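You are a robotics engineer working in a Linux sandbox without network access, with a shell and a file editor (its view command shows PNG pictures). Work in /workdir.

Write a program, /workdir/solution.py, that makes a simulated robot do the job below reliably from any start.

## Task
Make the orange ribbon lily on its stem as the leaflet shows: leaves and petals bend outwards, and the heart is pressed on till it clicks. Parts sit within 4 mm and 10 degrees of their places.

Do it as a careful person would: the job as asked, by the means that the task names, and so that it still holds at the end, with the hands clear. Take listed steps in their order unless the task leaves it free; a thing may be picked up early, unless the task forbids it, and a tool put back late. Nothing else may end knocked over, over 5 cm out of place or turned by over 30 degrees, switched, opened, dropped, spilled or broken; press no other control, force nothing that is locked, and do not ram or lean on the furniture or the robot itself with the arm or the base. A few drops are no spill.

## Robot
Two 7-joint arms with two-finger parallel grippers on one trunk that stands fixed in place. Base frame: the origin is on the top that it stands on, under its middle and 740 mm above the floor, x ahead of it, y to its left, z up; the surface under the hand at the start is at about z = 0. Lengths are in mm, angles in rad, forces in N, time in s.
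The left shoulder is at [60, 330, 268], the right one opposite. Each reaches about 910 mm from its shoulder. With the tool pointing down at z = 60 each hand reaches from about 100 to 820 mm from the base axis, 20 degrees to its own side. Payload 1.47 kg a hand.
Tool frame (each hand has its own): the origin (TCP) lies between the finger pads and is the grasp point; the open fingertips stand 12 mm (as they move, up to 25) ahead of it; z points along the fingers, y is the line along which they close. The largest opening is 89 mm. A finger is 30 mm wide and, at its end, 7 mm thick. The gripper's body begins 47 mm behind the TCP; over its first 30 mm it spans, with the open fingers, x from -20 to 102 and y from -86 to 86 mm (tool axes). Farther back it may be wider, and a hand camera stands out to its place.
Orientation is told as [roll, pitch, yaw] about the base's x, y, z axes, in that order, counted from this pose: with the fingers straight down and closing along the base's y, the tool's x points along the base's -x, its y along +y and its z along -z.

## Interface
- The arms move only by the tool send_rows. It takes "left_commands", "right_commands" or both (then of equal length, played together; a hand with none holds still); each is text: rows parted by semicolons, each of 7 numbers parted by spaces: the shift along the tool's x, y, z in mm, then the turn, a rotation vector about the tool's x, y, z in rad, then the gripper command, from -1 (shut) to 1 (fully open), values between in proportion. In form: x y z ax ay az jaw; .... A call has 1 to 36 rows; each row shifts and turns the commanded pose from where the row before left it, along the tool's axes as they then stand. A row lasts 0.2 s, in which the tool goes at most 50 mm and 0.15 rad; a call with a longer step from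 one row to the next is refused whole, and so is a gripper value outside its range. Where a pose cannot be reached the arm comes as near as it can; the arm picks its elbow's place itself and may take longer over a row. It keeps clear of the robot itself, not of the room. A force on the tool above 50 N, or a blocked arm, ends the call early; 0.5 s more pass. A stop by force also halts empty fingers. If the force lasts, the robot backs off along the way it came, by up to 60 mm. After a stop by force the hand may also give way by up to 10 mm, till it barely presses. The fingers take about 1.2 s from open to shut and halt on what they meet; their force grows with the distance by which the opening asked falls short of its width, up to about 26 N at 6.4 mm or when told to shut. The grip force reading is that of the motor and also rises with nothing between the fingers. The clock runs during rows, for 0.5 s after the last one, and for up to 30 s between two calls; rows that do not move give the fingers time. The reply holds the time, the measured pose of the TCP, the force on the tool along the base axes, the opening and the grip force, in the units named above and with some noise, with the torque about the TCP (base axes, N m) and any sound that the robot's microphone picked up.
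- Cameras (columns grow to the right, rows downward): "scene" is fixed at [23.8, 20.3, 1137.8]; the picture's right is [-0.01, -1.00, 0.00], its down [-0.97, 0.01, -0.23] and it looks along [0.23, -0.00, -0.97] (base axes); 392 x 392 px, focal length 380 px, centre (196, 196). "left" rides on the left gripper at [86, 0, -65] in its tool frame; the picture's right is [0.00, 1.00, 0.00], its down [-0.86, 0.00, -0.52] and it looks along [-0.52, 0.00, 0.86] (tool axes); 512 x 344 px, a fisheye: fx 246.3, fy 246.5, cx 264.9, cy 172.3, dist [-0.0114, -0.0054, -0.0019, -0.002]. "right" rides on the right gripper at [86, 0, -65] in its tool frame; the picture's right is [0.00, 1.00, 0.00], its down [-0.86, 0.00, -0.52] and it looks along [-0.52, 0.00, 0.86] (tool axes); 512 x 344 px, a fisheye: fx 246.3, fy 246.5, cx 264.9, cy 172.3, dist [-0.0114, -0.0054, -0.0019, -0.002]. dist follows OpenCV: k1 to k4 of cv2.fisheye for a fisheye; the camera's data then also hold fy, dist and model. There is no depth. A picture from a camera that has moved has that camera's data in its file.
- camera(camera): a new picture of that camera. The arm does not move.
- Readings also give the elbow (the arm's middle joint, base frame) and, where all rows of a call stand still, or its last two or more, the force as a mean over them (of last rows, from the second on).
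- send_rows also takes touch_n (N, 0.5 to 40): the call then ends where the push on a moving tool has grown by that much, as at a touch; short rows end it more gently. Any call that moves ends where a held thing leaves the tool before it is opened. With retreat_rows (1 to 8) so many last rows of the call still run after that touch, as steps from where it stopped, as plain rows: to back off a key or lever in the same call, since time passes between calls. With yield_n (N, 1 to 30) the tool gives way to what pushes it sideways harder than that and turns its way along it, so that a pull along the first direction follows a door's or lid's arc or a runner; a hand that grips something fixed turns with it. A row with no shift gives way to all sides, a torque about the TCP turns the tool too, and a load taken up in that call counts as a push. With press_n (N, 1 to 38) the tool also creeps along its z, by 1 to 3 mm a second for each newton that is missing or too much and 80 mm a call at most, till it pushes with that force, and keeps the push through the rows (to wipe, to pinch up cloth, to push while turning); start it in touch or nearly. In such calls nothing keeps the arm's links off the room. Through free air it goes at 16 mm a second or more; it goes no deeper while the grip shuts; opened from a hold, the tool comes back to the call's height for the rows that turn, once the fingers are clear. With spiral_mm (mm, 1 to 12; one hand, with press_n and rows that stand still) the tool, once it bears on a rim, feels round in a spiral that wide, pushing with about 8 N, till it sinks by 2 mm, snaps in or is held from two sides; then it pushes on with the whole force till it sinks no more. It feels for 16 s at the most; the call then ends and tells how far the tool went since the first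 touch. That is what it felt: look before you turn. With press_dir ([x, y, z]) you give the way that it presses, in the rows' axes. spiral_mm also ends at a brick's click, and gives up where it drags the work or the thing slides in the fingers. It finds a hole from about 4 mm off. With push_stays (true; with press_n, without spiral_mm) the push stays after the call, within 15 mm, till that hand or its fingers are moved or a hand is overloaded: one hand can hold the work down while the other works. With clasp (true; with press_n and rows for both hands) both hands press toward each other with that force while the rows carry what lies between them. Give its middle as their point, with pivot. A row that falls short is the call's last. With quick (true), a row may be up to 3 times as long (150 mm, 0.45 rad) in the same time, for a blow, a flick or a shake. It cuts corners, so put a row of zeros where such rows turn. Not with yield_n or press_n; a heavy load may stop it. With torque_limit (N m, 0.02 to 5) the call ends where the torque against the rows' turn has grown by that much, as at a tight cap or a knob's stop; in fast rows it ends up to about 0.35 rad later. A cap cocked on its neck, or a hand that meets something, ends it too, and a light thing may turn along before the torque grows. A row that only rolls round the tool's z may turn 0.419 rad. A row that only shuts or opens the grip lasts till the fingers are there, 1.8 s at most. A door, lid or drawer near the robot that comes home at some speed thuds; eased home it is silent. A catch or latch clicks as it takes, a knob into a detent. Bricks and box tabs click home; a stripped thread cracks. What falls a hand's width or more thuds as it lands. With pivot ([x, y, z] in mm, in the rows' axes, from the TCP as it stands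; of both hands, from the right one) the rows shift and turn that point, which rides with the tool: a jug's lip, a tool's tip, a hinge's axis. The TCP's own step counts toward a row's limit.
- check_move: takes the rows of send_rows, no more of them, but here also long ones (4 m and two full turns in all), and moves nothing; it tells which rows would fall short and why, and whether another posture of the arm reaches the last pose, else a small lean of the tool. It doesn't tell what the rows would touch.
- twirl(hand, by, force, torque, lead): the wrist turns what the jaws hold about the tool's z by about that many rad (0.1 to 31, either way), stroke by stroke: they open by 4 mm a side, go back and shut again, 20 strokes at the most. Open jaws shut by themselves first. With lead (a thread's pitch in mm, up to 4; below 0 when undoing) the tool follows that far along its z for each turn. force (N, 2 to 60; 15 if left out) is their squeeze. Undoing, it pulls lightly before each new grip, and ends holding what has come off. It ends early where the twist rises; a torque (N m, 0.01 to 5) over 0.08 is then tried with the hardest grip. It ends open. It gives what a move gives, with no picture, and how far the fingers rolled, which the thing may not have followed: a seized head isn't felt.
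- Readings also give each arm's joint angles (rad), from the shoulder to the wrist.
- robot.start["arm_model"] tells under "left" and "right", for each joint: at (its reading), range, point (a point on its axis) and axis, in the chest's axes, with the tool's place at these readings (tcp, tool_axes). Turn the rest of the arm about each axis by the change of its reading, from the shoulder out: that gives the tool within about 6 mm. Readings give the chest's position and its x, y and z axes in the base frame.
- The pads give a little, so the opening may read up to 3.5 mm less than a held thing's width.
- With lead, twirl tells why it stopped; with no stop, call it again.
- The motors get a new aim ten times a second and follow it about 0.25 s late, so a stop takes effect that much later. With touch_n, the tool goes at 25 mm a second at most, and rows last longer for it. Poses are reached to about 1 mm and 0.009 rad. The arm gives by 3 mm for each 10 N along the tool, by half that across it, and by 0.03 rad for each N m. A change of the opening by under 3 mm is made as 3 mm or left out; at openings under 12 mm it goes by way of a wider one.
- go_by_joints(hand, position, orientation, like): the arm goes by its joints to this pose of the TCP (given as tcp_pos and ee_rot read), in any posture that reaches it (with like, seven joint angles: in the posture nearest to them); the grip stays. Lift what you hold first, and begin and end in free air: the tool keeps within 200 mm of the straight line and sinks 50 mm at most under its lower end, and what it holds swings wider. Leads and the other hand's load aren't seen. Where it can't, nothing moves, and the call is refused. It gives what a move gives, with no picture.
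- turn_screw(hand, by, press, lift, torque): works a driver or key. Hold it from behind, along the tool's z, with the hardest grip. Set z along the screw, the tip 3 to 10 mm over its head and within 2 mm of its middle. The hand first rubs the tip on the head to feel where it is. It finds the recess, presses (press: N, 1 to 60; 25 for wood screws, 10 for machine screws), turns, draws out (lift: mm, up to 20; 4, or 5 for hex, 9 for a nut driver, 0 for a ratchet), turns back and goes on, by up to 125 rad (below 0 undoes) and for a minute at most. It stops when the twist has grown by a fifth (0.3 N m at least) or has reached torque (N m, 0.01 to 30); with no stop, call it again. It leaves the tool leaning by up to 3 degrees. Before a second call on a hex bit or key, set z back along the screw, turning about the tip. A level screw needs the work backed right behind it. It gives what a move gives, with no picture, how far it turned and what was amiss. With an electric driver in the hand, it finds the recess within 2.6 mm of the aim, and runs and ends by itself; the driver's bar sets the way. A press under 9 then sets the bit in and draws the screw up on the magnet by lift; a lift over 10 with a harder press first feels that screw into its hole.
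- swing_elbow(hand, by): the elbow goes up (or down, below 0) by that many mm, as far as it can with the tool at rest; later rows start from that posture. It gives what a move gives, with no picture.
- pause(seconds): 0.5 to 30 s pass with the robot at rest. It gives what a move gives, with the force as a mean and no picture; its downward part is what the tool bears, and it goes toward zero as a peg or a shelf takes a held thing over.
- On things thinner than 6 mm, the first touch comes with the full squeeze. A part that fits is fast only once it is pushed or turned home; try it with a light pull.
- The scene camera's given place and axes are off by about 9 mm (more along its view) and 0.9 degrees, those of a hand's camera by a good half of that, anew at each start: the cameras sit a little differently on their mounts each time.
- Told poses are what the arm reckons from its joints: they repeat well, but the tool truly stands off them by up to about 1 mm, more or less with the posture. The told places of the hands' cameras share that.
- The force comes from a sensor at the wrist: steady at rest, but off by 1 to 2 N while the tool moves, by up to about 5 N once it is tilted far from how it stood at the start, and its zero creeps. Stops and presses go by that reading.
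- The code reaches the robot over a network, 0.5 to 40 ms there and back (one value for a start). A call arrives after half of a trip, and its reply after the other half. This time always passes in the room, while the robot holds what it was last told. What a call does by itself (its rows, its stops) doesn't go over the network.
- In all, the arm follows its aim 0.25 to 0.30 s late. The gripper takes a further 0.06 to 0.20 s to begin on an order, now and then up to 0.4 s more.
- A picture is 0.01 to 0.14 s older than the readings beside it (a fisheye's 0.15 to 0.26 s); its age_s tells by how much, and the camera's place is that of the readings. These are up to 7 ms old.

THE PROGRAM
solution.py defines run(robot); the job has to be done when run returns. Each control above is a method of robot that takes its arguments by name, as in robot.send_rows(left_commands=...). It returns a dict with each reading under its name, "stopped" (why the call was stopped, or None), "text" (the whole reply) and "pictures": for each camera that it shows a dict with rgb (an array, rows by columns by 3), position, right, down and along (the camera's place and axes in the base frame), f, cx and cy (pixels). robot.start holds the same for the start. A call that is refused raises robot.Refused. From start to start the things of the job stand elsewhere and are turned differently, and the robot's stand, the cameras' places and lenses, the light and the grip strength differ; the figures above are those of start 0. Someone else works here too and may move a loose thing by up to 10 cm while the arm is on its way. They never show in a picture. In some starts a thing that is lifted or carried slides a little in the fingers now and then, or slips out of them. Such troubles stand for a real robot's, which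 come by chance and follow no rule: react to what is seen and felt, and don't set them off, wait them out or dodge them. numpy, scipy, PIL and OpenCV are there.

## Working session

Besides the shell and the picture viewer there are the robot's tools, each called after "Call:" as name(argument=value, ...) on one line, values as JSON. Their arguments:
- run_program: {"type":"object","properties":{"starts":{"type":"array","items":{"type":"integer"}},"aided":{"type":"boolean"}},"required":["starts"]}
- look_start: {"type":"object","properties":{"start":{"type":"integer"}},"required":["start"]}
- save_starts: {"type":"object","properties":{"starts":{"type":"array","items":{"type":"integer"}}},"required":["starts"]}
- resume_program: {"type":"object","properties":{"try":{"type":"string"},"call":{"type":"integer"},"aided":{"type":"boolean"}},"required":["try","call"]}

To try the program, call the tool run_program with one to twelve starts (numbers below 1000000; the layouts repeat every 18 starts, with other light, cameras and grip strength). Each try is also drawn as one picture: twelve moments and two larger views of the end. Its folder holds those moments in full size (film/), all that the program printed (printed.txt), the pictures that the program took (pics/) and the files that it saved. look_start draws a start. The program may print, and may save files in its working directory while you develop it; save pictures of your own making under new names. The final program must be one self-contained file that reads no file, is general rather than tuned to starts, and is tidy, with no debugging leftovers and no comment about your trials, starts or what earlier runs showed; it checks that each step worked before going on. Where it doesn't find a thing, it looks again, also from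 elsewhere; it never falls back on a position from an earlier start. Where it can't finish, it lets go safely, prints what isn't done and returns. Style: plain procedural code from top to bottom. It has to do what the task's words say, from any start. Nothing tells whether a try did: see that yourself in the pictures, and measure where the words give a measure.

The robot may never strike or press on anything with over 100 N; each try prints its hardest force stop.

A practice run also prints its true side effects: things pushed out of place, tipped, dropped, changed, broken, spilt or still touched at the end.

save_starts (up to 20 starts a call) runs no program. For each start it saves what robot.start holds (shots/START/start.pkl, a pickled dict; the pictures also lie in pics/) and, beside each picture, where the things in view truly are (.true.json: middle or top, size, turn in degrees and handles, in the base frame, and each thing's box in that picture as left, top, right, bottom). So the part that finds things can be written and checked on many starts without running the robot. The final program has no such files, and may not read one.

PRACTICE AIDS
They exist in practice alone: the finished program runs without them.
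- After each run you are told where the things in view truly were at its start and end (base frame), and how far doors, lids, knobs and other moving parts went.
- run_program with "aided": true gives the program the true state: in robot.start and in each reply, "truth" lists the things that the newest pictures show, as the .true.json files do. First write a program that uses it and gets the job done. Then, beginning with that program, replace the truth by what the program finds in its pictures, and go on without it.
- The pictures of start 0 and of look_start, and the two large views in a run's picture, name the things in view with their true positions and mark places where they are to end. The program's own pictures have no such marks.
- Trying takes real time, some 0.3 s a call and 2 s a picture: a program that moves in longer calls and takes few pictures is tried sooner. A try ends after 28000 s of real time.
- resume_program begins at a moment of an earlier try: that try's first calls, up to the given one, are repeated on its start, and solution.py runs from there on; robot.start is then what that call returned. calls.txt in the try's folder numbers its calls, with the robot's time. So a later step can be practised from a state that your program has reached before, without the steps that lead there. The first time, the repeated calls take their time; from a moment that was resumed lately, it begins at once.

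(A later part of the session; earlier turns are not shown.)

Call:
run_program(starts=[0,1,2,4,5,8,9,14])

```text
start 0: the program ran to its end; ended at 1638 s after 1064 calls; force stops 0; side effects: lily outer5 is still touched; picture: runs/014_start0/film.png
truly, at the start (base frame, mm): flower pot middle [292.0, 78.0, 86.0], turned -78.0 degrees; long satin leaf middle [501.0, -248.0, 2.0], turned -56.0 degrees; long satin leaf middle [377.0, -171.0, 41.0], turned 0.0 degrees; short satin leaf middle [367.0, -229.0, 25.0], turned 0.0 degrees; short satin leaf middle [300.0, -429.0, 3.0], turned 147.0 degrees; large petal ring middle [186.0, 359.0, 21.0], turned 92.0 degrees; wide satin petal middle [357.0, 496.0, 1.0], turned -154.0 degrees; wide satin petal middle [288.0, 312.0, 29.0], turned 9.0 degrees; wide satin petal middle [415.0, 270.0, 9.0], turned -157.0 degrees; wide satin petal middle [178.0, 200.0, 6.0], turned -54.0 degrees; wide satin petal middle [288.0, 188.0, 3.0], turned 157.0 degrees; wide satin petal middle [140.0, 474.0, 1.0], turned -160.0 degrees; small petal ring middle [127.0, 0.0, 7.0], turned 14.0 degrees; upright satin petal middle [82.0, -98.0, 2.0], turned -52.0 degrees; upright satin petal middle [273.0, -171.0, 38.0], turned 0.0 degrees; upright satin petal middle [273.0, -229.0, 38.0], turned 0.0 degrees
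truly, at the end (base frame, mm): flower pot middle [292.0, 77.0, 86.0], turned -78.0 degrees; long satin leaf middle [281.0, 129.0, 80.0], turned 102.0 degrees; long satin leaf middle [303.0, 26.0, 80.0], turned -78.0 degrees; short satin leaf middle [263.0, 71.0, 96.0], turned -168.0 degrees; short satin leaf middle [320.0, 83.0, 96.0], turned 12.0 degrees; large petal ring middle [292.0, 77.0, 142.0], turned 102.0 degrees; wide satin petal middle [357.0, 496.0, 1.0], turned -154.0 degrees; wide satin petal middle [288.0, 312.0, 29.0], turned 9.0 degrees; wide satin petal middle [415.0, 270.0, 9.0], turned -157.0 degrees; wide satin petal middle [178.0, 200.0, 6.0], turned -55.0 degrees; wide satin petal middle [288.0, 188.0, 3.0], turned 157.0 degrees; wide satin petal middle [257.0, 47.0, 177.0], turned -145.0 degrees; small petal ring middle [291.0, 77.0, 155.0], turned -167.0 degrees; upright satin petal middle [82.0, -98.0, 2.0], turned -52.0 degrees; upright satin petal middle [273.0, -171.0, 38.0], turned 0.0 degrees; upright satin petal middle [273.0, -229.0, 38.0], turned 0.0 degrees
 in insert
    rest = force(hand)
  File "solution.py", line 1791, in force
    return reading(hand, "mean force")
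  File "solution.py", line 681, in reading
    return np.array(STATE["reply"][f"{hand}_{name}"], float)
                    ~~~~~~~~~~~~~~^^^^^^^^^^^^^^^^^^
KeyError: 'left_mean force'

refused 12 of 290 home 6 rounds 10 calls 1052 real 1345

start 1: the program ran to its end; ended at 2360 s after 1487 calls; force stops 0; side effects: none; picture: runs/014_start1/film.png
truly, at the start (base frame, mm): flower pot middle [319.0, -30.0, 86.0], turned 66.0 degrees; long satin leaf middle [294.0, -159.0, 2.0], turned 37.0 degrees; long satin leaf middle [427.0, -271.0, 41.0], turned 0.0 degrees; short satin leaf middle [417.0, -329.0, 25.0], turned 0.0 degrees; short satin leaf middle [382.0, -530.0, 3.0], turned 85.0 degrees; large petal ring middle [348.0, 138.0, 21.0], turned -47.0 degrees; wide satin petal middle [169.0, 42.0, 1.0], turned -64.0 degrees; wide satin petal middle [347.0, 240.0, 30.0], turned 0.0 degrees; wide satin petal middle [562.0, 270.0, 1.0], turned 78.0 degrees; wide satin petal middle [293.0, 419.0, 1.0], turned 104.0 degrees; wide satin petal middle [111.0, 138.0, 1.0], turned 170.0 degrees; wide satin petal middle [419.0, 132.0, 8.0], turned 135.0 degrees; small petal ring middle [257.0, 332.0, 21.0], turned -180.0 degrees; upright satin petal middle [200.0, -342.0, 9.0], turned -121.0 degrees; upright satin petal middle [323.0, -271.0, 38.0], turned 0.0 degrees; upright satin petal middle [323.0, -329.0, 38.0], turned 0.0 degrees
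truly, at the end (base frame, mm): flower pot middle [275.0, -60.0, 86.0], turned 67.0 degrees; long satin leaf middle [295.0, -13.0, 80.0], turned 67.0 degrees; long satin leaf middle [254.0, -108.0, 80.0], turned -113.0 degrees; short satin leaf middle [301.0, -72.0, 96.0], turned -23.0 degrees; short satin leaf middle [248.0, -49.0, 96.0], turned 157.0 degrees; large petal ring middle [274.0, -60.0, 142.0], turned 64.0 degrees; wide satin petal middle [249.0, -23.0, 163.0], turned 124.0 degrees; wide satin petal middle [294.0, -19.0, 163.0], turned 64.0 degrees; wide satin petal middle [229.0, -64.0, 163.0], turned -176.0 degrees; wide satin petal middle [320.0, -57.0, 163.0], turned 4.0 degrees; wide satin petal middle [255.0, -101.0, 163.0], turned -116.0 degrees; wide satin petal middle [300.0, -98.0, 163.0], turned -56.0 degrees; small petal ring middle [275.0, -60.0, 155.0], turned -116.0 degrees; upright satin petal middle [282.0, -82.0, 185.0], turned -71.0 degrees; upright satin petal middle [253.0, -68.0, 185.0], turned -161.0 degrees; upright satin petal middle [323.0, -329.0, 38.0], turned 0.0 degrees
enough
refused 10 of 381 home 13 rounds 18 calls 1477 real 1861

start 2: the program ran to its end; ended at 2196 s after 1387 calls; force stops 0; side effects: none; picture: runs/014_start2/film.png
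truly, at the start (base frame, mm): flower pot middle [341.0, 96.0, 86.0], turned -89.0 degrees; long satin leaf middle [182.0, -164.0, 2.0], turned -29.0 degrees; long satin leaf middle [400.0, -102.0, 41.0], turned 3.0 degrees; short satin leaf middle [392.0, -161.0, 25.0], turned 3.0 degrees; short satin leaf middle [388.0, -335.0, 3.0], turned 22.0 degrees; large petal ring middle [339.0, 542.0, 7.0], turned 48.0 degrees; wide satin petal middle [465.0, 343.0, 8.0], turned 156.0 degrees; wide satin petal middle [347.0, 390.0, 30.0], turned 0.0 degrees; wide satin petal middle [453.0, 188.0, 1.0], turned -99.0 degrees; wide satin petal middle [118.0, 477.0, 1.0], turned -148.0 degrees; wide satin petal middle [226.0, 217.0, 1.0], turned 141.0 degrees; wide satin petal middle [596.0, 353.0, 1.0], turned -18.0 degrees; small petal ring middle [232.0, 382.0, 21.0], turned -84.0 degrees; upright satin petal middle [464.0, -173.0, 9.0], turned 165.0 degrees; upright satin petal middle [295.0, -108.0, 38.0], turned 3.0 degrees; upright satin petal middle [298.0, -166.0, 38.0], turned 3.0 degrees
truly, at the end (base frame, mm): flower pot middle [341.0, 96.0, 86.0], turned -88.0 degrees; long satin leaf middle [340.0, 148.0, 80.0], turned 92.0 degrees; wide satin petal middle [303.0, 71.0, 163.0], turned -147.0 degrees; upright satin petal middle [282.0, -103.0, 38.0], turned 0.0 degrees; upright satin petal middle [282.0, -161.0, 38.0], turned 0.0 degrees; upright satin petal middle [458.0, -55.0, 2.0], turned 167.0 degrees; fringed heart middle [555.0, -154.0, 9.0], turned 150.0 degrees; leaf board middle [315.0, -132.0, 7.0], turned -90.0 degrees; lily leaflet middle [621.0, 98.0, 133.0], turned -90.0 degrees; outer petal board middle [355.0, 390.0, 7.0], turned -90.0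 degrees
enough
refused 18 of 385 home 12 rounds 17 calls 1369 real 1737

start 4: the program ran to its end; ended at 1663 s after 1063 calls; force stops 0; side effects: none; picture: runs/014_start4/film.png
truly, at the start (base frame, mm): flower pot middle [335.0, 201.0, 86.0], turned 160.0 degrees; long satin leaf middle [154.0, -222.0, 2.0], turned -140.0 degrees; long satin leaf middle [427.0, -21.0, 41.0], turned 0.0 degrees; short satin leaf middle [417.0, -79.0, 25.0], turned 0.0 degrees; short satin leaf middle [505.0, -74.0, 3.0], turned -44.0 degrees; large petal ring middle [343.0, 627.0, 13.0], turned -73.0 degrees; wide satin petal middle [354.0, 713.0, 1.0], turned -170.0 degrees; wide satin petal middle [347.0, 490.0, 29.0], turned 0.0 degrees; wide satin petal middle [106.0, 626.0, 1.0], turned 78.0 degrees; wide satin petal middle [237.0, 408.0, 9.0], turned -25.0 degrees; wide satin petal middle [481.0, 556.0, 8.0], turned -125.0 degrees; wide satin petal middle [439.0, 317.0, 1.0], turned -151.0 degrees; small petal ring middle [215.0, 348.0, 7.0], turned -171.0 degrees; upright satin petal middle [498.0, -41.0, 9.0], turned 178.0 degrees; upright satin petal middle [323.0, -21.0, 38.0], turned 0.0 degrees; upright satin petal middle [323.0, -79.0, 38.0], turned 0.0 degrees
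truly, at the end (base frame, mm): flower pot middle [333.0, 200.0, 86.0], turned 160.0 degrees; long satin leaf middle [154.0, -222.0, 2.0], turned -140.0 degrees; long satin leaf middle [427.0, -21.0, 41.0], turned 0.0 degrees; short satin leaf middle [417.0, -79.0, 25.0], turned 0.0 degrees; short satin leaf middle [505.0, -74.0, 3.0], turned -44.0 degrees; large petal ring middle [333.0, 200.0, 142.0], turned -21.0 degrees; wide satin petal middle [354.0, 713.0, 1.0], turned -170.0 degrees; wide satin petal middle [347.0, 490.0, 29.0], turned 0.0 degrees; wide satin petal middle [106.0, 626.0, 1.0], turned 78.0 degrees; wide satin petal middle [237.0, 408.0, 9.0], turned -25.0 degrees; wide satin petal middle [481.0, 556.0, 8.0], turned -125.0 degrees; wide satin petal middle [439.0, 317.0, 1.0], turned -151.0 degrees; small petal ring middle [333.0, 200.0, 155.0], turned -21.0 degrees; upright satin petal middle [497.0, -41.0, 9.0], turned 178.0 degrees; upright satin petal middle [343.0, 179.0, 185.0], turned -66.0 degrees; upright satin petal middle [354.0, 209.0, 185.0], turned 24.0 degrees
enough
refused 11 of 284 home 5 rounds 10 calls 1052 real 1322

start 5: the program ran to its end; ended at 1386 s after 851 calls; force stops 0; side effects: none; picture: runs/014_start5/film.png
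truly, at the start (base frame, mm): flower pot middle [324.0, 68.0, 86.0], turned 10.0 degrees; long satin leaf middle [512.0, -124.0, 2.0], turned -36.0 degrees; long satin leaf middle [427.0, -121.0, 41.0], turned 0.0 degrees; short satin leaf middle [417.0, -179.0, 25.0], turned 0.0 degrees; short satin leaf middle [499.0, -61.0, 4.0], turned 158.0 degrees; large petal ring middle [203.0, 371.0, 14.0], turned 176.0 degrees; wide satin petal middle [61.0, 431.0, 1.0], turned -23.0 degrees; wide satin petal middle [339.0, 326.0, 30.0], turned -90.0 degrees; wide satin petal middle [618.0, 465.0, 1.0], turned -77.0 degrees; wide satin petal middle [368.0, 557.0, 1.0], turned 165.0 degrees; wide satin petal middle [168.0, 194.0, 1.0], turned -30.0 degrees; wide satin petal middle [398.0, 208.0, 1.0], turned 9.0 degrees; small petal ring middle [423.0, 474.0, 21.0], turned -81.0 degrees; upright satin petal middle [143.0, 12.0, 2.0], turned 15.0 degrees; upright satin petal middle [323.0, -121.0, 38.0], turned 0.0 degrees; upright satin petal middle [323.0, -179.0, 38.0], turned 0.0 degrees
truly, at the end (base frame, mm): flower pot middle [324.0, 68.0, 86.0], turned 10.0 degrees; long satin leaf middle [512.0, -124.0, 2.0], turned -36.0 degrees; long satin leaf middle [427.0, -121.0, 41.0], turned 0.0 degrees; short satin leaf middle [417.0, -179.0, 25.0], turned 0.0 degrees; short satin leaf middle [499.0, -61.0, 4.0], turned 157.0 degrees; wide satin petal middle [61.0, 431.0, 1.0], turned -23.0 degrees; wide satin petal middle [339.0, 326.0, 30.0], turned -90.0 degrees; wide satin petal middle [618.0, 465.0, 1.0], turned -77.0 degrees; wide satin petal middle [368.0, 557.0, 1.0], turned 165.0 degrees; wide satin petal middle [168.0, 194.0, 1.0], turned -30.0 degrees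; wide satin petal middle [398.0, 208.0, 1.0], turned 9.0 degrees; fringed heart middle [208.0, -136.0, 9.0], turned 110.0 degrees; leaf board middle [355.0, -150.0, 7.0], turned -90.0 degrees; outer petal board middle [355.0, 390.0, 7.0], turned -90.0 degrees
enough
refused 8 of 237 home 6 rounds 11 calls 843 real 1190

start 8: the program ran to its end; ended at 1339 s after 801 calls; force stops 0; side effects: none; picture: runs/014_start8/film.png
truly, at the start (base frame, mm): flower pot middle [322.0, 122.0, 86.0], turned 87.0 degrees; long satin leaf middle [250.0, 12.0, 2.0], turned -67.0 degrees; long satin leaf middle [409.0, -154.0, 41.0], turned -1.0 degrees; short satin leaf middle [397.0, -212.0, 25.0], turned -1.0 degrees; short satin leaf middle [426.0, -391.0, 3.0], turned 89.0 degrees; large petal ring middle [472.0, 147.0, 7.0], turned 4.0 degrees; wide satin petal middle [227.0, 495.0, 1.0], turned 111.0 degrees; wide satin petal middle [331.0, 326.0, 30.0], turned -2.0 degrees; wide satin petal middle [193.0, 348.0, 1.0], turned 102.0 degrees; wide satin petal middle [505.0, 447.0, 3.0], turned 81.0 degrees; wide satin petal middle [391.0, -1.0, 1.0], turned -116.0 degrees; wide satin petal middle [321.0, 553.0, 1.0], turned 67.0 degrees; small petal ring middle [222.0, 195.0, 14.0], turned -3.0 degrees; upright satin petal middle [498.0, -40.0, 2.0], turned 41.0 degrees; upright satin petal middle [304.0, -152.0, 38.0], turned -1.0 degrees; upright satin petal middle [303.0, -210.0, 38.0], turned -1.0 degrees
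truly, at the end (base frame, mm): flower pot middle [322.0, 122.0, 86.0], turned 87.0 degrees; long satin leaf middle [250.0, 12.0, 2.0], turned -67.0 degrees; long satin leaf middle [409.0, -154.0, 41.0], turned -1.0 degrees; short satin leaf middle [397.0, -212.0, 25.0], turned -1.0 degrees; short satin leaf middle [426.0, -391.0, 3.0], turned 89.0 degrees; large petal ring middle [322.0, 122.0, 142.0], turned -34.0 degrees; wide satin petal middle [331.0, 326.0, 30.0], turned -2.0 degrees; wide satin petal middle [193.0, 348.0, 1.0], turned 102.0 degrees; wide satin petal middle [505.0, 447.0, 3.0], turned 81.0 degrees; wide satin petal middle [391.0, -1.0, 1.0], turned -116.0 degrees; small petal ring middle [322.0, 122.0, 155.0], turned -94.0 degrees; upright satin petal middle [308.0, 139.0, 185.0], turned 131.0 degrees; upright satin petal middle [340.0, 137.0, 185.0], turned 41.0 degrees; upright satin petal middle [305.0, 107.0, 185.0], turned -139.0 degrees; upright satin petal middle [338.0, 105.0, 185.0], turned -49.0 degrees; fringed heart middle [348.0, -386.0, 9.0], turned 93.0 degrees
enough
refused 9 of 232 home 6 rounds 11 calls 792 real 1204

start 9: the program ran to its end; ended at 1109 s after 647 calls; force stops 0; side effects: none; picture: runs/014_start9/film.png
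truly, at the start (base frame, mm): flower pot middle [350.0, 77.0, 86.0], turned 32.0 degrees; long satin leaf middle [509.0, -203.0, 2.0], turned 111.0 degrees; long satin leaf middle [427.0, -121.0, 41.0], turned 0.0 degrees; short satin leaf middle [417.0, -179.0, 25.0], turned 0.0 degrees; short satin leaf middle [177.0, -173.0, 3.0], turned -3.0 degrees; large petal ring middle [467.0, 527.0, 13.0], turned -59.0 degrees; wide satin petal middle [389.0, 560.0, 1.0], turned -12.0 degrees; wide satin petal middle [347.0, 390.0, 29.0], turned 0.0 degrees; wide satin petal middle [469.0, 247.0, 1.0], turned 40.0 degrees; wide satin petal middle [183.0, 541.0, 1.0], turned 146.0 degrees; wide satin petal middle [497.0, 439.0, 3.0], turned 119.0 degrees; wide satin petal middle [432.0, 315.0, 29.0], turned 0.0 degrees; small petal ring middle [195.0, 307.0, 7.0], turned -96.0 degrees; upright satin petal middle [354.0, 203.0, 2.0], turned 137.0 degrees; upright satin petal middle [323.0, -121.0, 38.0], turned 0.0 degrees; upright satin petal middle [323.0, -179.0, 38.0], turned 0.0 degrees
truly, at the end (base frame, mm): flower pot middle [350.0, 77.0, 86.0], turned 32.0 degrees; long satin leaf middle [395.0, 104.0, 80.0], turned 32.0 degrees; long satin leaf middle [306.0, 50.0, 80.0], turned -148.0 degrees; short satin leaf middle [366.0, 52.0, 96.0], turned -58.0 degrees; short satin leaf middle [335.0, 102.0, 96.0], turned 122.0 degrees; large petal ring middle [350.0, 77.0, 142.0], turned -29.0 degrees; wide satin petal middle [347.0, 390.0, 29.0], turned 0.0 degrees; wide satin petal middle [469.0, 247.0, 1.0], turned 40.0 degrees; wide satin petal middle [497.0, 439.0, 3.0], turned 119.0 degrees; wide satin petal middle [432.0, 315.0, 29.0], turned 0.0 degrees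; small petal ring middle [195.0, 307.0, 7.0], turned -96.0 degrees; upright satin petal middle [354.0, 203.0, 2.0], turned 137.0 degrees; upright satin petal middle [320.0, -120.0, 38.0], turned -1.0 degrees; upright satin petal middle [318.0, -178.0, 38.0], turned -1.0 degrees; upright satin petal middle [338.0, -368.0, 2.0], turned 104.0 degrees; fringed heart middle [178.0, -74.0, 9.0], turned 146.0 degrees
enough
refused 1 of 179 home 5 rounds 10 calls 646 real 988

start 14: the program ran to its end; ended at 995 s after 607 calls; force stops 0; side effects: none; picture: runs/014_start14/film.png
truly, at the start (base frame, mm): flower pot middle [320.0, 20.0, 86.0], turned -90.0 degrees; long satin leaf middle [197.0, -66.0, 2.0], turned -120.0 degrees; long satin leaf middle [427.0, -221.0, 41.0], turned 0.0 degrees; short satin leaf middle [417.0, -279.0, 25.0], turned 0.0 degrees; short satin leaf middle [360.0, -448.0, 3.0], turned 93.0 degrees; large petal ring middle [448.0, 178.0, 21.0], turned -140.0 degrees; wide satin petal middle [172.0, 200.0, 1.0], turned -15.0 degrees; wide satin petal middle [347.0, 290.0, 30.0], turned 0.0 degrees; wide satin petal middle [362.0, 457.0, 1.0], turned 159.0 degrees; wide satin petal middle [289.0, 147.0, 8.0], turned 70.0 degrees; wide satin petal middle [201.0, 103.0, 1.0], turned -15.0 degrees; wide satin petal middle [201.0, 337.0, 1.0], turned 73.0 degrees; small petal ring middle [251.0, 436.0, 7.0], turned 151.0 degrees; upright satin petal middle [89.0, -202.0, 2.0], turned 48.0 degrees; upright satin petal middle [323.0, -221.0, 38.0], turned 0.0 degrees; upright satin petal middle [323.0, -279.0, 38.0], turned 0.0 degrees
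truly, at the end (base frame, mm): flower pot middle [320.0, 20.0, 86.0], turned -90.0 degrees; long satin leaf middle [197.0, -66.0, 2.0], turned -120.0 degrees; long satin leaf middle [427.0, -221.0, 41.0], turned 0.0 degrees; short satin leaf middle [417.0, -279.0, 25.0], turned 0.0 degrees; short satin leaf middle [360.0, -448.0, 3.0], turned 93.0 degrees; large petal ring middle [320.0, 20.0, 142.0], turned 149.0 degrees; wide satin petal middle [172.0, 200.0, 1.0], turned -15.0 degrees; wide satin petal middle [348.0, 290.0, 29.0], turned 0.0 degrees; wide satin petal middle [362.0, 457.0, 1.0], turned 159.0 degrees; wide satin petal middle [289.0, 147.0, 8.0], turned 70.0 degrees; wide satin petal middle [201.0, 103.0, 1.0], turned -15.0 degrees; upright satin petal middle [89.0, -202.0, 2.0], turned 48.0 degrees; fringed heart middle [434.0, -62.0, 9.0], turned 123.0 degrees; leaf board middle [355.0, -250.0, 7.0], turned -90.0 degrees; shipping label middle [215.0, -700.0, 75.0], turned -90.0 degrees; label feeder middle [241.0, -700.0, 38.0], turned -90.0 degrees
enough
refused 5 of 154 home 5 rounds 10 calls 602 real 973
```

```bash
cd /workdir; ls; wc -l src/*.py; cat mk.sh lg.sh x8.py; cat xdev.py
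```

```text
ba.py
ba_006_start0_left.pkl
ba_006_start0_right.pkl
ba_006_start18_left.pkl
ba_006_start18_right.pkl
ba_left.pkl
ba_right.pkl
cache
dev.py
e1.py
e2.py
e3.py
e4.py
ed.py
fing.pkl
fv_006_start0_left.pkl
fv_006_start0_right.pkl
fv_006_start18_left.pkl
fv_006_start18_right.pkl
geo.py
lg.sh
mk.sh
mont.py
o1
o2
off.py
par0.pkl
par1.pkl
par2.pkl
par3.pkl
par_pot.pkl
par_rest.pkl
par_wide.pkl
pics
runs
shots
shp.py
shp2.py
sim.py
solution.py
src
src_old
st.py
start0
sv.py
sw.py
sw2.py
sw3.py
t.py
t2.py
t3.py
t4.py
t5.py
t6.py
t7.py
t8.py
truth.py
v
x1.py
x2.py
x3.py
x4.py
x5.py
x6.py
x7.py
x8.py
xdev.py
xl2.py
xlib.py
    73 src/a_math.py
    67 src/b_mesh.py
   143 src/c_shapes.py
   190 src/d_vision.py
   108 src/e_arms.py
    82 src/f_room.py
   129 src/g_motion.py
   124 src/h_sight.py
   313 src/i_find.py
   292 src/j_plan.py
   222 src/k_route.py
    42 src/l_survey.py
   434 src/m_hands.py
  2219 total
cd /workdir; cat src/*.py xdev.py $1 > solution.py; python -m pyflakes solution.py 2>/dev/null | head
# lg.sh run start [from to]
f=runs/$(printf %03d $1)_start$2/log.txt
grep -v -e 'heap' -e 'no way' -e REFUSED -e 'no path' -e '^ *\[' -e '^ \[' $f | awk -v a=${3:-0} -v b=${4:-99999} '$1>=a && $1<=b' | sed -e 's/  */ /g' -e 's/np.float64//g' -e 's/np.True_/T/g' -e 's/np.False_/F/g' | cut -c1-${5:-230}
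LIMIT.update(fail=5,time=3300)
if os.getcwd().endswith(('start4','start5','start8','start14')): LIMIT['skip']=('long leaf','short leaf','wide petal')


# dev overlay
import pickle,sys,time,os,traceback
DEBUG=True
np.set_printoptions(precision=2,suppress=True,linewidth=250)
LAST=[]; SWINGS=[]
T0=time.time(); LIMIT={'fail':6,'time':4000}; COUNT={'rounds':0,'done':0}
class Enough(Exception): pass
def note(*a):
    with open('log.txt','a') as f: print(f"{STATE['robot'].n:5d} {time.time()-T0:5.0f}",*a,file=f)
class Counted:
    def __init__(s,r): s.r=r; s.n=0; s.start=r.start; s.Refused=r.Refused
    def __getattr__(s,k):
        f=getattr(s.r,k)
        def g(**a):
            s.n+=1
            try: out=f(**a)
            except s.Refused as e: s.n-=1; note('   REFUSED',k,str(e)[:120]); raise
            if out.get('stopped'): note('   STOPPED',k,out['stopped'][:140])
            snd=[l for l in out.get('text','').split('\n') if 'sound' in l.lower() or 'heard' in l.lower()]
            if snd: note('   SOUND',snd)
            return out
        return g
def slim(v): return {k:(x.astype(np.uint8) if k=='rgb' else x) for k,x in v.items() if k not in('paint','open')}
def bare(ts): return [{k:x for k,x in t.items() if k!='shape'} for t in ts]
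def shot(name,views,things,standing,centre=None):
    os.makedirs('shots',exist_ok=True)
    views=LAST if name=='measure' else views
    pickle.dump(([slim(v) for v in views],bare(things),bare(standing),centre),open(next(f for k in range(99) for f in [f"shots/{STATE['robot'].n:05d}_{name}{k or ''}.pkl"] if not os.path.exists(f)),'wb'))
def checkpoint(name):
    os.makedirs('cp',exist_ok=True)
    open(f'cp/{name}.pkl','wb').write(pickle.dumps(({k:v for k,v in STATE.items() if k not in('robot','reply','arm costs')},{k:v for k,v in STATE['reply'].items() if k!='pictures'},bare(THINGS),SOLIDS,ARMS,STATE['robot'].n)))
def restore(robot,path):
    st,reply,th,so,ar,n=pickle.load(open(path,'rb')); build_shapes(); build_grasps()
    STATE.update(st); STATE.update({'robot':robot,'reply':reply,'arm costs':{}}); robot.n=n; THINGS[:]=[dict(t,shape=SHAPES[t['kind']]) for t in th]; SOLIDS.update(so); ARMS.update(ar)
def progress(to_do):
    to_do[:]=[k for k in to_do if k not in LIMIT.get('skip',())]
    checkpoint(f"{STATE['robot'].n:05d}"); COUNT.setdefault('first',len(to_do)); COUNT['done']=17-len(to_do)
    if COUNT['rounds']-(COUNT['first']-len(to_do))>=LIMIT['fail'] or time.time()-T0>LIMIT['time'] or 17-len(to_do)>=LIMIT.get('parts',99): raise Enough()
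    COUNT['rounds']+=1
_go=go
def go(hand,T,onward=()):
    ok=_go(hand,T,onward)
    if not ok: note('   no way',hand,sys._getframe(1).f_code.co_name,T[:3,3],T[:3,2])
    return ok
_run=run
def guarded(f,*a):
    try: f(*a)
    except Enough: print('enough')
    except Exception: note(traceback.format_exc()); print(traceback.format_exc()[-300:])
    pickle.dump(SWINGS,open('swings.pkl','wb')); print('refused',sum(s[3] is None for s in SWINGS),'of',len(SWINGS),end=' ')
    print('home',sum(t['home'] for t in THINGS)-1,'rounds',COUNT['rounds'],'calls',STATE['robot'].n,'real',round(time.time()-T0))
def run(robot): guarded(_run,Counted(robot))
```

```bash
cd /workdir; cat src/m_hands.py
```

```text
# ---------------------------------------------------------------- taking parts

def force(hand):
    return reading(hand, "mean force")


def refit(part, views, reach=0):
    """Measure a part anew, or find it within reach of where it was; tell whether the pictures show it."""
    kind, centre = part["kind"], sample_points(part).mean(0)
    standing = neighbours(centre, part)
    best = best_fit([thing_at(kind, part["T"])], views, (8, 5, 3, 2, 1.5), FREE, standing)
    if kind in RINGS:
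        best = best_fit([best_ring(best, views, standing)], views, (2, 1.5), FREE, standing)
    if best["support"] < 0.8:
        rivals = [identify(views, centre, [kind], standing)]
        for pivot, spread in itertools.product((centre, apply(part["T"], TAB * Z)), np.linspace(0.05, 0.35, 20)):
            shift, rotation = STATE["chance"].normal(0, 1, (2, 3))
            rivals.append(thing_at(kind, pose(pivot + 1.5 * shift, turn(spread * rotation)) @ pose(-pivot) @ part["T"]))
        best_fit(rivals, views, (10, 7, 5, 3), FREE, standing)
        rivals = sorted(rivals, key=lambda thing: -thing["merit"])[:4]
        best = best_fit([best, *rivals], views, (5, 3, 2, 1.5), FREE, standing)
    if best["support"] < 0.6 and reach:
        known = [thing for thing in THINGS if thing is not part]
        rivals = find_parts(views, [kind], known, np.maximum(centre - reach, (-50, -900, 0)), centre + reach)
        best = max([best, *rivals], key=lambda thing: thing["merit"])
    if DEBUG: note('   refit', part['kind'], round(best['support'], 2), np.array(gap(best['T'], part['T'])), middle_of(best)); shot('refit', views, [best], standing)
    if best["support"] > 0.6:
        part["T"] = best["T"]
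    return best["support"] > 0.6


def look_round(hand, points, distance, elevations, count, handy=None):
    """Pictures of these points from several sides."""
    views = []
    set_opening(hand, FULL_OPENING)
    for _ in range(count):
        view = look_at(hand, points, distance, elevations, views, handy)
        views += [view] if view else []
    return views


def examine(hand, part, handy):
    """Look at a loose part closely, and level the hand's frame on what the part rests on."""
    before, views = dict(part), look_round(hand, sample_points(part), 175, (45, 60, 75), 3, handy)
    if len(views) < 2:
        return False
    if not refit(part, views, 130) or in_slot(before) and gap(before["T"], part["T"])[0] > 12:
        STATE["stale"] = True
        return False
    part["T"], above = grounded(part)
    STATE[hand]["shift"] = STATE[hand]["shift"] - above * Z
    if DEBUG: note('   above', round(above, 2))
    return True


def still_there(hand, thing, limit):
    """Check with one more picture that a thing is within a limit of where it was."""
    check, view = dict(thing), dict(look(hand), slack=0.01)
    standing = [near for near in neighbours(middle_of(thing), thing) if not near["home"] or thing["kind"] != "flower"]
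    seen = fit([check], [view], (5, 4, 3, 2), [(1, 1, 1, 2, 2, 2)], standing)
    if DEBUG: note('   still there', thing['kind'], round(support(seen), 2), seen.sum((0, 1)), (check['T'] - thing['T'])[:3, 3])
    return seen[..., 1].sum() < 60 or support(seen) > 0.4 and gap(check["T"], thing["T"])[0] < limit


def grip(plan, part):
    """Shut the fingers on a part as planned; tell whether they hold something."""
    hand, tool = plan["hand"], part["T"] @ plan["tool"]
    if not go(hand, way_out(tool), (tool,)):
        return False
    set_opening(hand, plan["opening"])
    rest = force(hand)
    if not still_there(hand, part, 3) or not move(hand, way_out(tool, 4), step=10, touch_n=5):
        move(hand, way_out(tool))
        return False
    for back in (2.5, 1.5, 0.5, 0):
        step = np.round((way_out(tool, back) - tool_now(hand))[:3, 3])
        move(hand, shifted(aim(hand), step))
        if np.linalg.norm(force(hand) - rest) > 1.5:
            if DEBUG: note('   touched', back, force(hand) - rest)
            move(hand, shifted(aim(hand), -np.round(aim(hand)[:3, 2])))
            break
    if DEBUG: note('   at grasp', (tool_now(hand) - tool)[:3, 3], force(hand) - rest, reading(hand, 'opening'), plan['opening'])
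    STATE[hand]["opening"] = 0.0
    move(hand, still=7)
    if DEBUG: note('   gripped', force(hand) - rest, reading(hand, 'opening'), round(plan['width'], 1), reading(hand, 'gripper_force'))
    if reading(hand, "opening") < 0.5:
        set_opening(hand, plan["opening"])
        move(hand, way_out(tool))
        return False
    held = inverse(plan["tool"])
    if part["kind"] in BLADES and 1.5 < reading(hand, "opening") < 5:
        # The jaws have turned the flat foot square to themselves.
        foot, face = apply(held, TAB * Z), held[:3, 0] * np.sign(held[1, 0])
        held = pose(foot * (1, 0, 1), turn(unit(np.cross(face, Y)) * np.arccos(face[1]))) @ pose(-foot) @ held
    STATE[hand]["load"] = part, held
    return True


def let_go(hand):
    """Open the fingers a little and draw them back."""
    STATE[hand]["load"] = None
    set_opening(hand, max(reading(hand, "opening") + 4.5, 12.5))
    move(hand, way_out(aim(hand), 12), way_out(aim(hand)), step=12)


def pick_up(part):
    """Look at a loose part and lift it; return the plan that was followed, or None."""
    plan = plan_pick(part, HANDS)
    hand = plan["hand"] if plan else HANDS[int(middle_of(part)[1] < 0)]
    park(other(hand))
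    if not examine(hand, part, part["T"] @ plan["tool"] if plan else None):
        return None
    plan = plan_pick(part, [hand])
    if DEBUG: note('   plan', plan and (plan['hand'], 'seat' in plan, round(plan['cost'], 1), round(plan['width'], 1), (part['T'] @ plan['tool'])[:3, 2]))
    if not plan:
        slide_clear(hand, part)
        return None
    way_up = part["T"][:3, 2] if in_slot(part) else Z
    if not grip(plan, part):
        return None
    move(hand, shifted(aim(hand), 35 * way_up), step=10)
    return plan if STATE[hand]["load"] else None


def slide_clear(hand, part):
    """Slide a part that is too hemmed in for the fingers into the open, under the shut fingertips."""
    points, others = apply(part["T"], part["shape"]["points"]), neighbours(middle_of(part), part)
    centre = sample_points(part).mean(0)
    near = points[np.linalg.norm((points - centre)[:, :2], axis=1) < 9 + RINGS.get(part["kind"], [0])[0] / 2]
    ways = np.array([apply(spin(Z, angle), X) for angle in range(0, 360, 15)])
    shifts = ways[:, None] * np.array([4, 10, 20, 40])[:, None]
    moved = points[::4] + shifts[:, :, None]
    obstacles = cKDTree(np.vstack([points_of(others, centre), [(0, 0, -1000)]]))
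    room = np.minimum(obstacles.query(moved)[0], solid_distance(moved, set(SOLIDS) - {"table", "flower"})).min(2)
    top = np.r_[centre[:2], near[:, 2].max()]
    tools = np.array([pose(top, turn(Z * yaw) @ turn(Y * lean) @ turn(X * tilt) @ DOWN) @ pose(-fingertip(0) * Z)
                      for yaw in np.radians(range(0, 360, 30)) for lean in (-0.3, 0, 0.3) for tilt in (-0.3, 0, 0.3)])
    for way in ways[np.argsort(-np.minimum(room, 40).sum(1))[:5]]:
        cost = lean_cost(tools) * 8 + whims(part, len(tools))
        for shift in (-6 * Z, 20 * way - 6 * Z, 40 * way - 6 * Z, 40 * Z):
            cost += cramp(clearance(lifted(tools, shift), 0, others))
        options = [dict(tool=tools[k], cost=cost[k]) for k in np.argsort(cost) if cost[k] < np.inf]
        plan = handiest(options, [hand], dict(T=pose()))
        if plan and go(hand, shifted(plan["tool"], 40 * Z), (plan["tool"],)):
            set_opening(hand, 0)
            move(hand, shifted(plan["tool"], 2 * Z), step=15)
            down = (-Z @ plan["tool"][:3, :3]).tolist()
            move(hand, still=4, press_n=3, press_dir=down)
            if DEBUG: note('   sliding', way, tool_now(hand)[:3, 3] - plan['tool'][:3, 3], force(hand))
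            move(hand, shifted(tool_now(hand), 40 * way), step=4, press_n=3, press_dir=down)
            move(hand, shifted(tool_now(hand), 40 * Z), step=15)
            part["T"] = shifted(part["T"], 40 * way)
            return


def lay_down(hand):
    """Put the held part down on a free spot of the top, if there is a way to one."""
    part, grip = STATE[hand]["load"]
    spots = level_grid(0, 20).reshape(-1, 3)
    spots = spots[box_distance(spots * (1, side(hand), 1), (140, -100, -1), (560, 560, 1)) < 0]
    room = np.minimum(solid_distance(spots + Z, set(SOLIDS) - {"table"}),
                      cKDTree([middle_of(thing) for thing in THINGS if thing is not part]).query(spots)[0] - 35)
    options = []
    for k in np.argsort(STATE["chance"].random(len(spots)) * 10 - np.minimum(room, 90))[:12]:
        for yaw, lean in itertools.product(range(0, 360, 45), (-30, 0, 30)):
            tool = spin(Z, yaw) @ spin(Y, lean) @ pose(R=DOWN)
            points = apply(tool @ grip, part["shape"]["points"])
            height = 2 - min(points[:, 2].min(), apply(tool, gripper_points(30))[:, 2].min())
            tool = shifted(tool, spots[k] - points.mean(0) * (1, 1, 0) + height * Z)
            options.append(dict(tool=tool, cost=(points[:, 2].mean() + height) / 5 - min(room[k], 90) / 20))
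    cramps = cramp(clearance(column(options, "tool"), 40, in_the_way(hand)))
    options = sorted((dict(option, cost=option["cost"] + cost) for option, cost in zip(options, cramps)), key=cost_of)
    for _ in range(8):
        plan = handiest(options, [hand], dict(T=pose()))
        options = [option for option in options if plan and gap(option["tool"], plan["tool"])[0] > 40]
        if plan and go(hand, shifted(plan["tool"], 40 * Z), (plan["tool"],)):
            move(hand, plan["tool"], step=10, touch_n=4)
            if DEBUG: note('   laid down', middle_of(part))
            STATE[hand]["load"] = None
            set_opening(hand, max(reading(hand, "opening") + 12, 25))
            move(hand, way_out(aim(hand), 60), step=15)
            return


def hand_over(hand):
    """Let the other hand look at the held part and take it so that it can be put in; tell whether it did."""
    part, taker = STATE[hand]["load"][0], other(hand)
    if not any(go(hand, T) for T in plan_meeting(hand)[:3]) or not STATE[hand]["load"]:
        return False
    views = look_round(taker, sample_points(part), 175, (0, 20, 40, 60), 3)
    if len(views) < 2 or not refit(part, views):
        return False
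    STATE[hand]["load"] = part, inverse(tool_now(hand)) @ part["T"]
    plan = handiest(placings(part, pickings(part, GRASPS[part["kind"]], hand)), [taker], part)
    if DEBUG: note('   take over', reading(hand, 'opening'), plan and (round(plan['cost'], 1), round(plan['width'], 1), (part['T'] @ plan['tool'])[:3, 2]))
    if not plan or not grip(plan, part):
        return False
    let_go(hand)
    return True


# ---------------------------------------------------------------- putting parts in

# Where to feel for a hole, one after the other: x and y in mm, and the turn in degrees.
FEELS = ((0, 0, 0), (0.7, 0, 0), (-0.7, 0, 0), (0, 0.7, 0), (0, -0.7, 0),
         (0.8, 0.8, 2), (-0.8, -0.8, 2), (0.8, -0.8, -2), (-0.8, 0.8, -2))


def move_flower(change):
    for thing in THINGS:
        if thing["home"]:
            thing["T"] = change @ thing["T"]
    mark_solids()


def follow_flower(hand):
    """Find the flower again after it has been moved."""
    pot = find_pot(look_round(hand, np.array([the("pot")["T"][:3, 3] + 50 * Z]), 330, (55, 70), 4))
    if DEBUG: note('   follow', pot and (round(pot['support'], 2), (pot['T'] - the('pot')['T'])[:3, 3], gap(pot['T'], the('pot')['T'])[1]))
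    if pot:
        move_flower(pot["T"] @ inverse(the("pot")["T"]))
    STATE["stale"] = not pot


def measure(part, seat, views, reaches, give):
    """Measure a part and its seat in the same pictures; tell for each whether they show it."""
    base = seat["base"]
    found = [dict(part), dict(base, focus=seat["local"][:3, 3] + seat["depth"] * Z)]
    standing = neighbours(seat["T"][:3, 3], part, base)
    seen = fit(found, views, reaches, [give, (0.2, 0.2, 1, 2, 2, 2) if base["kind"] == "pot" else (1, 1, 2, 2, 2, 2)], standing)
    shown = support(seen[0]) > 0.6, support(seen[1]) > 0.45
    if DEBUG: note('   measure', round(support(seen[0]), 2), round(support(seen[1]), 2), seen[..., 1].ravel(), 'part', (found[0]['T'] - part['T'])[:3, 3], round(gap(found[0]['T'], part['T'])[1], 1), 'seat', (found[1]['T'] @ seat['local'] - seat['T'])[:3, 3], round(gap(found[1]['T'], base['T'])[1], 1)); shot('measure', views, found, standing, part['T'][:3, 3])
    if shown[1]:
        change = found[1]["T"] @ inverse(base["T"])
        move_flower(change if base["kind"] == "pot" else pose((found[1]["T"] - base["T"])[:3, 3]))
        base["T"] = found[1]["T"]
        seat["T"] = base["T"] @ seat["local"]
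    if all(shown):
        part["T"] = found[0]["T"]
    return shown


def watch(hand, seat):
    """Let both cameras measure how the held part stands to its seat; tell whether that worked."""
    part = STATE[hand]["load"][0]
    points = np.array([part["T"][:3, 3], apply(part["T"], 12 * Z), seat["T"][:3, 3] + seat["depth"] * Z])
    views = [dict(view, slack=1.0) for view in look_round(other(hand), points, 200, (20, 35, 50, 65), 2)] + [look(hand)]
    shown = measure(part, seat, views, (10, 7, 5, 3, 2, 1.5, 1.5), (15, 15, 15, 5, 5, 5))
    if shown[1] and not shown[0] and refit(part, views):
        shown = measure(part, seat, views, (3, 2, 1.5), (15, 15, 15, 5, 5, 5))
    STATE[hand]["load"] = part, inverse(tool_now(hand)) @ part["T"]
    return all(shown) and len(views) > 2


def trim(hand, point, goal, upright):
    """Bring a point of the tool frame right over a goal. The arm steps by whole millimetres, so tilts do the rest."""
    tilts = np.radians(list(itertools.product((0, -0.5, 0.5), repeat=3)))
    for _ in range(6):
        tool = tool_now(hand)
        error = goal - apply(tool, point)
        if np.linalg.norm(error[:2]) < 0.22:
            break
        rest = error - np.cross(tilts, tool[:3, :3] @ point)
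        steps = np.round(rest)
        askew = np.degrees(np.linalg.norm(tilts + turn_vector(tool[:3, :3] @ upright.T), axis=1))
        k = np.argmin(np.linalg.norm((rest - steps)[:, :2], axis=1) + 0.04 * askew ** 2 + 0.02 * np.count_nonzero(tilts, 1))
        move(hand, pose(aim(hand)[:3, 3] + steps[k] * (1, 1, 0), turn(tilts[k]) @ aim(hand)[:3, :3]))


def insert(hand, seat):
    """Lower the held part into its seat by feel; tell whether it went all the way."""
    part, grip = STATE[hand]["load"]
    move(hand, shifted(seat["T"] @ inverse(grip), (seat["depth"] + 3) * Z), step=10)
    rest = force(hand)
    for x, y, yaw in FEELS:
        goal = seat["T"] @ pose((x, y, (part["T"] - seat["T"])[2, 3])) @ spin(Z, yaw)
        if yaw:
            move(hand, goal @ inverse(grip))
        trim(hand, grip[:3, 3], goal[:3, 3], (goal @ inverse(grip))[:3, :3])
        if DEBUG: trace = []
        for _ in range(60):
            height, push = (part["T"] - seat["T"])[2, 3], force(hand) - rest
            if DEBUG: trace.append(np.r_[apply(inverse(seat['T']), part['T'][:3, 3]), push @ seat['T'][:3, :3]])
            if push[2] > 2.5 or height < -3 or not STATE[hand]["load"]:
                break
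            aside = np.linalg.norm(push[:2]) > 1.5
            move(hand, shifted(aim(hand), np.round(unit(push * (1, 1, 0))) if aside else -Z))
        if DEBUG: note('   feel', x, y, yaw, len(trace), '|'.join(' '.join(f'{v:.1f}' for v in t) for k, t in enumerate(trace) if k == 0 or np.abs(t[3:]).max() > 0.7 or k == len(trace) - 1))
        if height < 2.2 or not STATE[hand]["load"]:
            break
        move(hand, shifted(aim(hand), 2 * Z))
    return height < 2.2 and bool(STATE[hand]["load"])


def sits(part, seat, hand):
    """Check with both cameras that a part that has been let go sits in its seat."""
    views = [dict(look(which), slack=1.0) for which in (other(hand), hand)]
    for attempt in range(2):
        part["T"] = seat["T"].copy()
        shown = measure(part, seat, views, (6, 4, 3, 2, 1.5), (4, 4, 4, 1, 1, 2))
        distance, angle = gap(part["T"], seat["T"])
        if DEBUG: note('   sits', shown, apply(inverse(seat['T']), part['T'][:3, 3]), np.degrees(turn_vector(seat['T'][:3, :3].T @ part['T'][:3, :3])))
        if all(shown) and distance < 2.5 and angle < 9:
            return True
        if not attempt:
            park(hand)
            views = look_round(other(hand), sample_points(part), 200, (20, 35, 50, 65), 3)
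    return False


def put_in(hand, seat):
    """Carry the held part over its seat, put it in and let go; tell whether it came to letting go."""
    part = STATE[hand]["load"][0]
    tool = seat["T"] @ inverse(STATE[hand]["load"][1])
    hover = shifted(tool, seat["hover"])
    if not go(hand, shifted(hover, 60 * Z), (hover, tool)) or not STATE[hand]["load"]:
        return False
    if not still_there(hand, whole_flower(), 6):
        follow_flower(other(hand))
        return False
    seated = move(hand, hover, step=20, touch_n=5) and STATE[hand]["load"] and watch(hand, seat)
    if seated:
        seated = any(gap(option["seat"]["T"], seat["T"])[1] < 1 for option in placings(part, [grasp_now(hand)]))
        if DEBUG and not seated: note('   no room with this grip')
    if not (seated and insert(hand, seat)):
        move(hand, shifted(aim(hand), (hover[2, 3] + 60 - aim(hand)[2, 3]) * Z), step=10, touch_n=6)
        if not still_there(hand, whole_flower(), 6):
            follow_flower(other(hand))
        return False
    let_go(hand)
    if part["kind"] == "heart":
        press_home(hand, part, seat)
    part["home"] = sits(part, seat, hand)
    return True


def press_home(hand, part, seat):
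    """Press the heart on with the shut fingertips till it clicks."""
    seat["local"] = seat["local"] @ pose(-5.2 * Z)
    seat["T"] = seat["base"]["T"] @ seat["local"]
    tools = np.array([pose(apply(seat["T"], (40 + fingertip(0)) * Z)) @ spin(Z, yaw) @ pose(R=DOWN) for yaw in range(0, 360, 15)])
    cost = cramp(clearance(tools, 0, neighbours(seat["T"][:3, 3], part)))
    plan = handiest([dict(tool=tools[k], cost=cost[k]) for k in np.argsort(cost)], [hand], dict(T=pose()))
    if not plan or not go(hand, shifted(plan["tool"], 45 * Z), (plan["tool"],)):
        return
    set_opening(hand, 0)
    move(hand, shifted(plan["tool"], 12 * Z), step=10)
    rest = force(hand)
    for _ in range(30):
        move(hand, shifted(aim(hand), -Z))
        if DEBUG: note('   press', (tool_now(hand) - plan['tool'])[:3, 3], force(hand) - rest, [l for l in STATE['reply']['text'].split('\n') if 'ound' in l or 'lick' in l])
        if (force(hand) - rest)[2] > 35:
            break
    move(hand, shifted(plan["tool"], 45 * Z), step=10)


def install(part):
    """One attempt to get a part from where it is into a seat."""
    plan = pick_up(part)
    if not plan:
        return
    hand, ready = plan["hand"], "seat" in plan
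    for _ in range(5):
        if not STATE[hand]["load"] or STATE["stale"]:
            break
        placing = handiest(placings(part, [grasp_now(hand)]), [hand]) if ready else None
        if DEBUG: note('   holding', hand, reading(hand, 'opening'), placing and round(placing['cost'], 1))
        if placing:
            park(other(hand))
            if put_in(hand, placing["seat"]):
                return
            part["failures"] += 1
        elif hand_over(hand):
            hand, ready = other(hand), True
        else:
            part["failures"] += 1


# ---------------------------------------------------------------- the job

def missing(things):
    kinds = list(PARTS)
    for thing in things:
        if thing["kind"] in kinds:
            kinds.remove(thing["kind"])
    return kinds


def take_stock():
    """Look the whole top over again, and find the loose parts anew."""
    if DEBUG: note('STOCK')
    for hand in HANDS:
        set_opening(hand, FULL_OPENING)
    views = survey(310)
    pot = find_pot(views)
    if pot:
        move_flower(pot["T"] @ inverse(the("pot")["T"]))
    THINGS[:] = [thing for thing in THINGS if thing["home"]] + find_racks(views)
    mark_solids()
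    for part in find_parts(views, missing(THINGS), THINGS, (0, -850, 0), (800, 850, 230)):
        THINGS.append(dict(part, T=grounded(part)[0]))
    STATE["stale"] = False


def run(robot):
    begin(robot)
    build_shapes()
    build_grasps()
    get_bearings()
    work()


def work():
    for _ in range(60):
        to_do = missing([thing for thing in THINGS if thing["home"]])
        if DEBUG: progress(to_do)
        if not to_do:
            break
        loose = [thing for thing in THINGS if thing["kind"] == to_do[0] and not thing["home"]]
        holders = [hand for hand in HANDS if STATE[hand]["load"]]
        if holders:
            park(other(holders[0]))
            lay_down(holders[0])
        elif not loose or STATE["stale"]:
            take_stock()
        else:
            part = min(loose, key=lambda thing: thing["failures"] + 0.5 * in_slot(thing))
            if DEBUG: note('PART', part['kind'], middle_of(part), 'slot' if in_slot(part) else '', part['failures'])
            install(part)
            part["failures"] += 1
    for hand in HANDS:
        park(hand)
```

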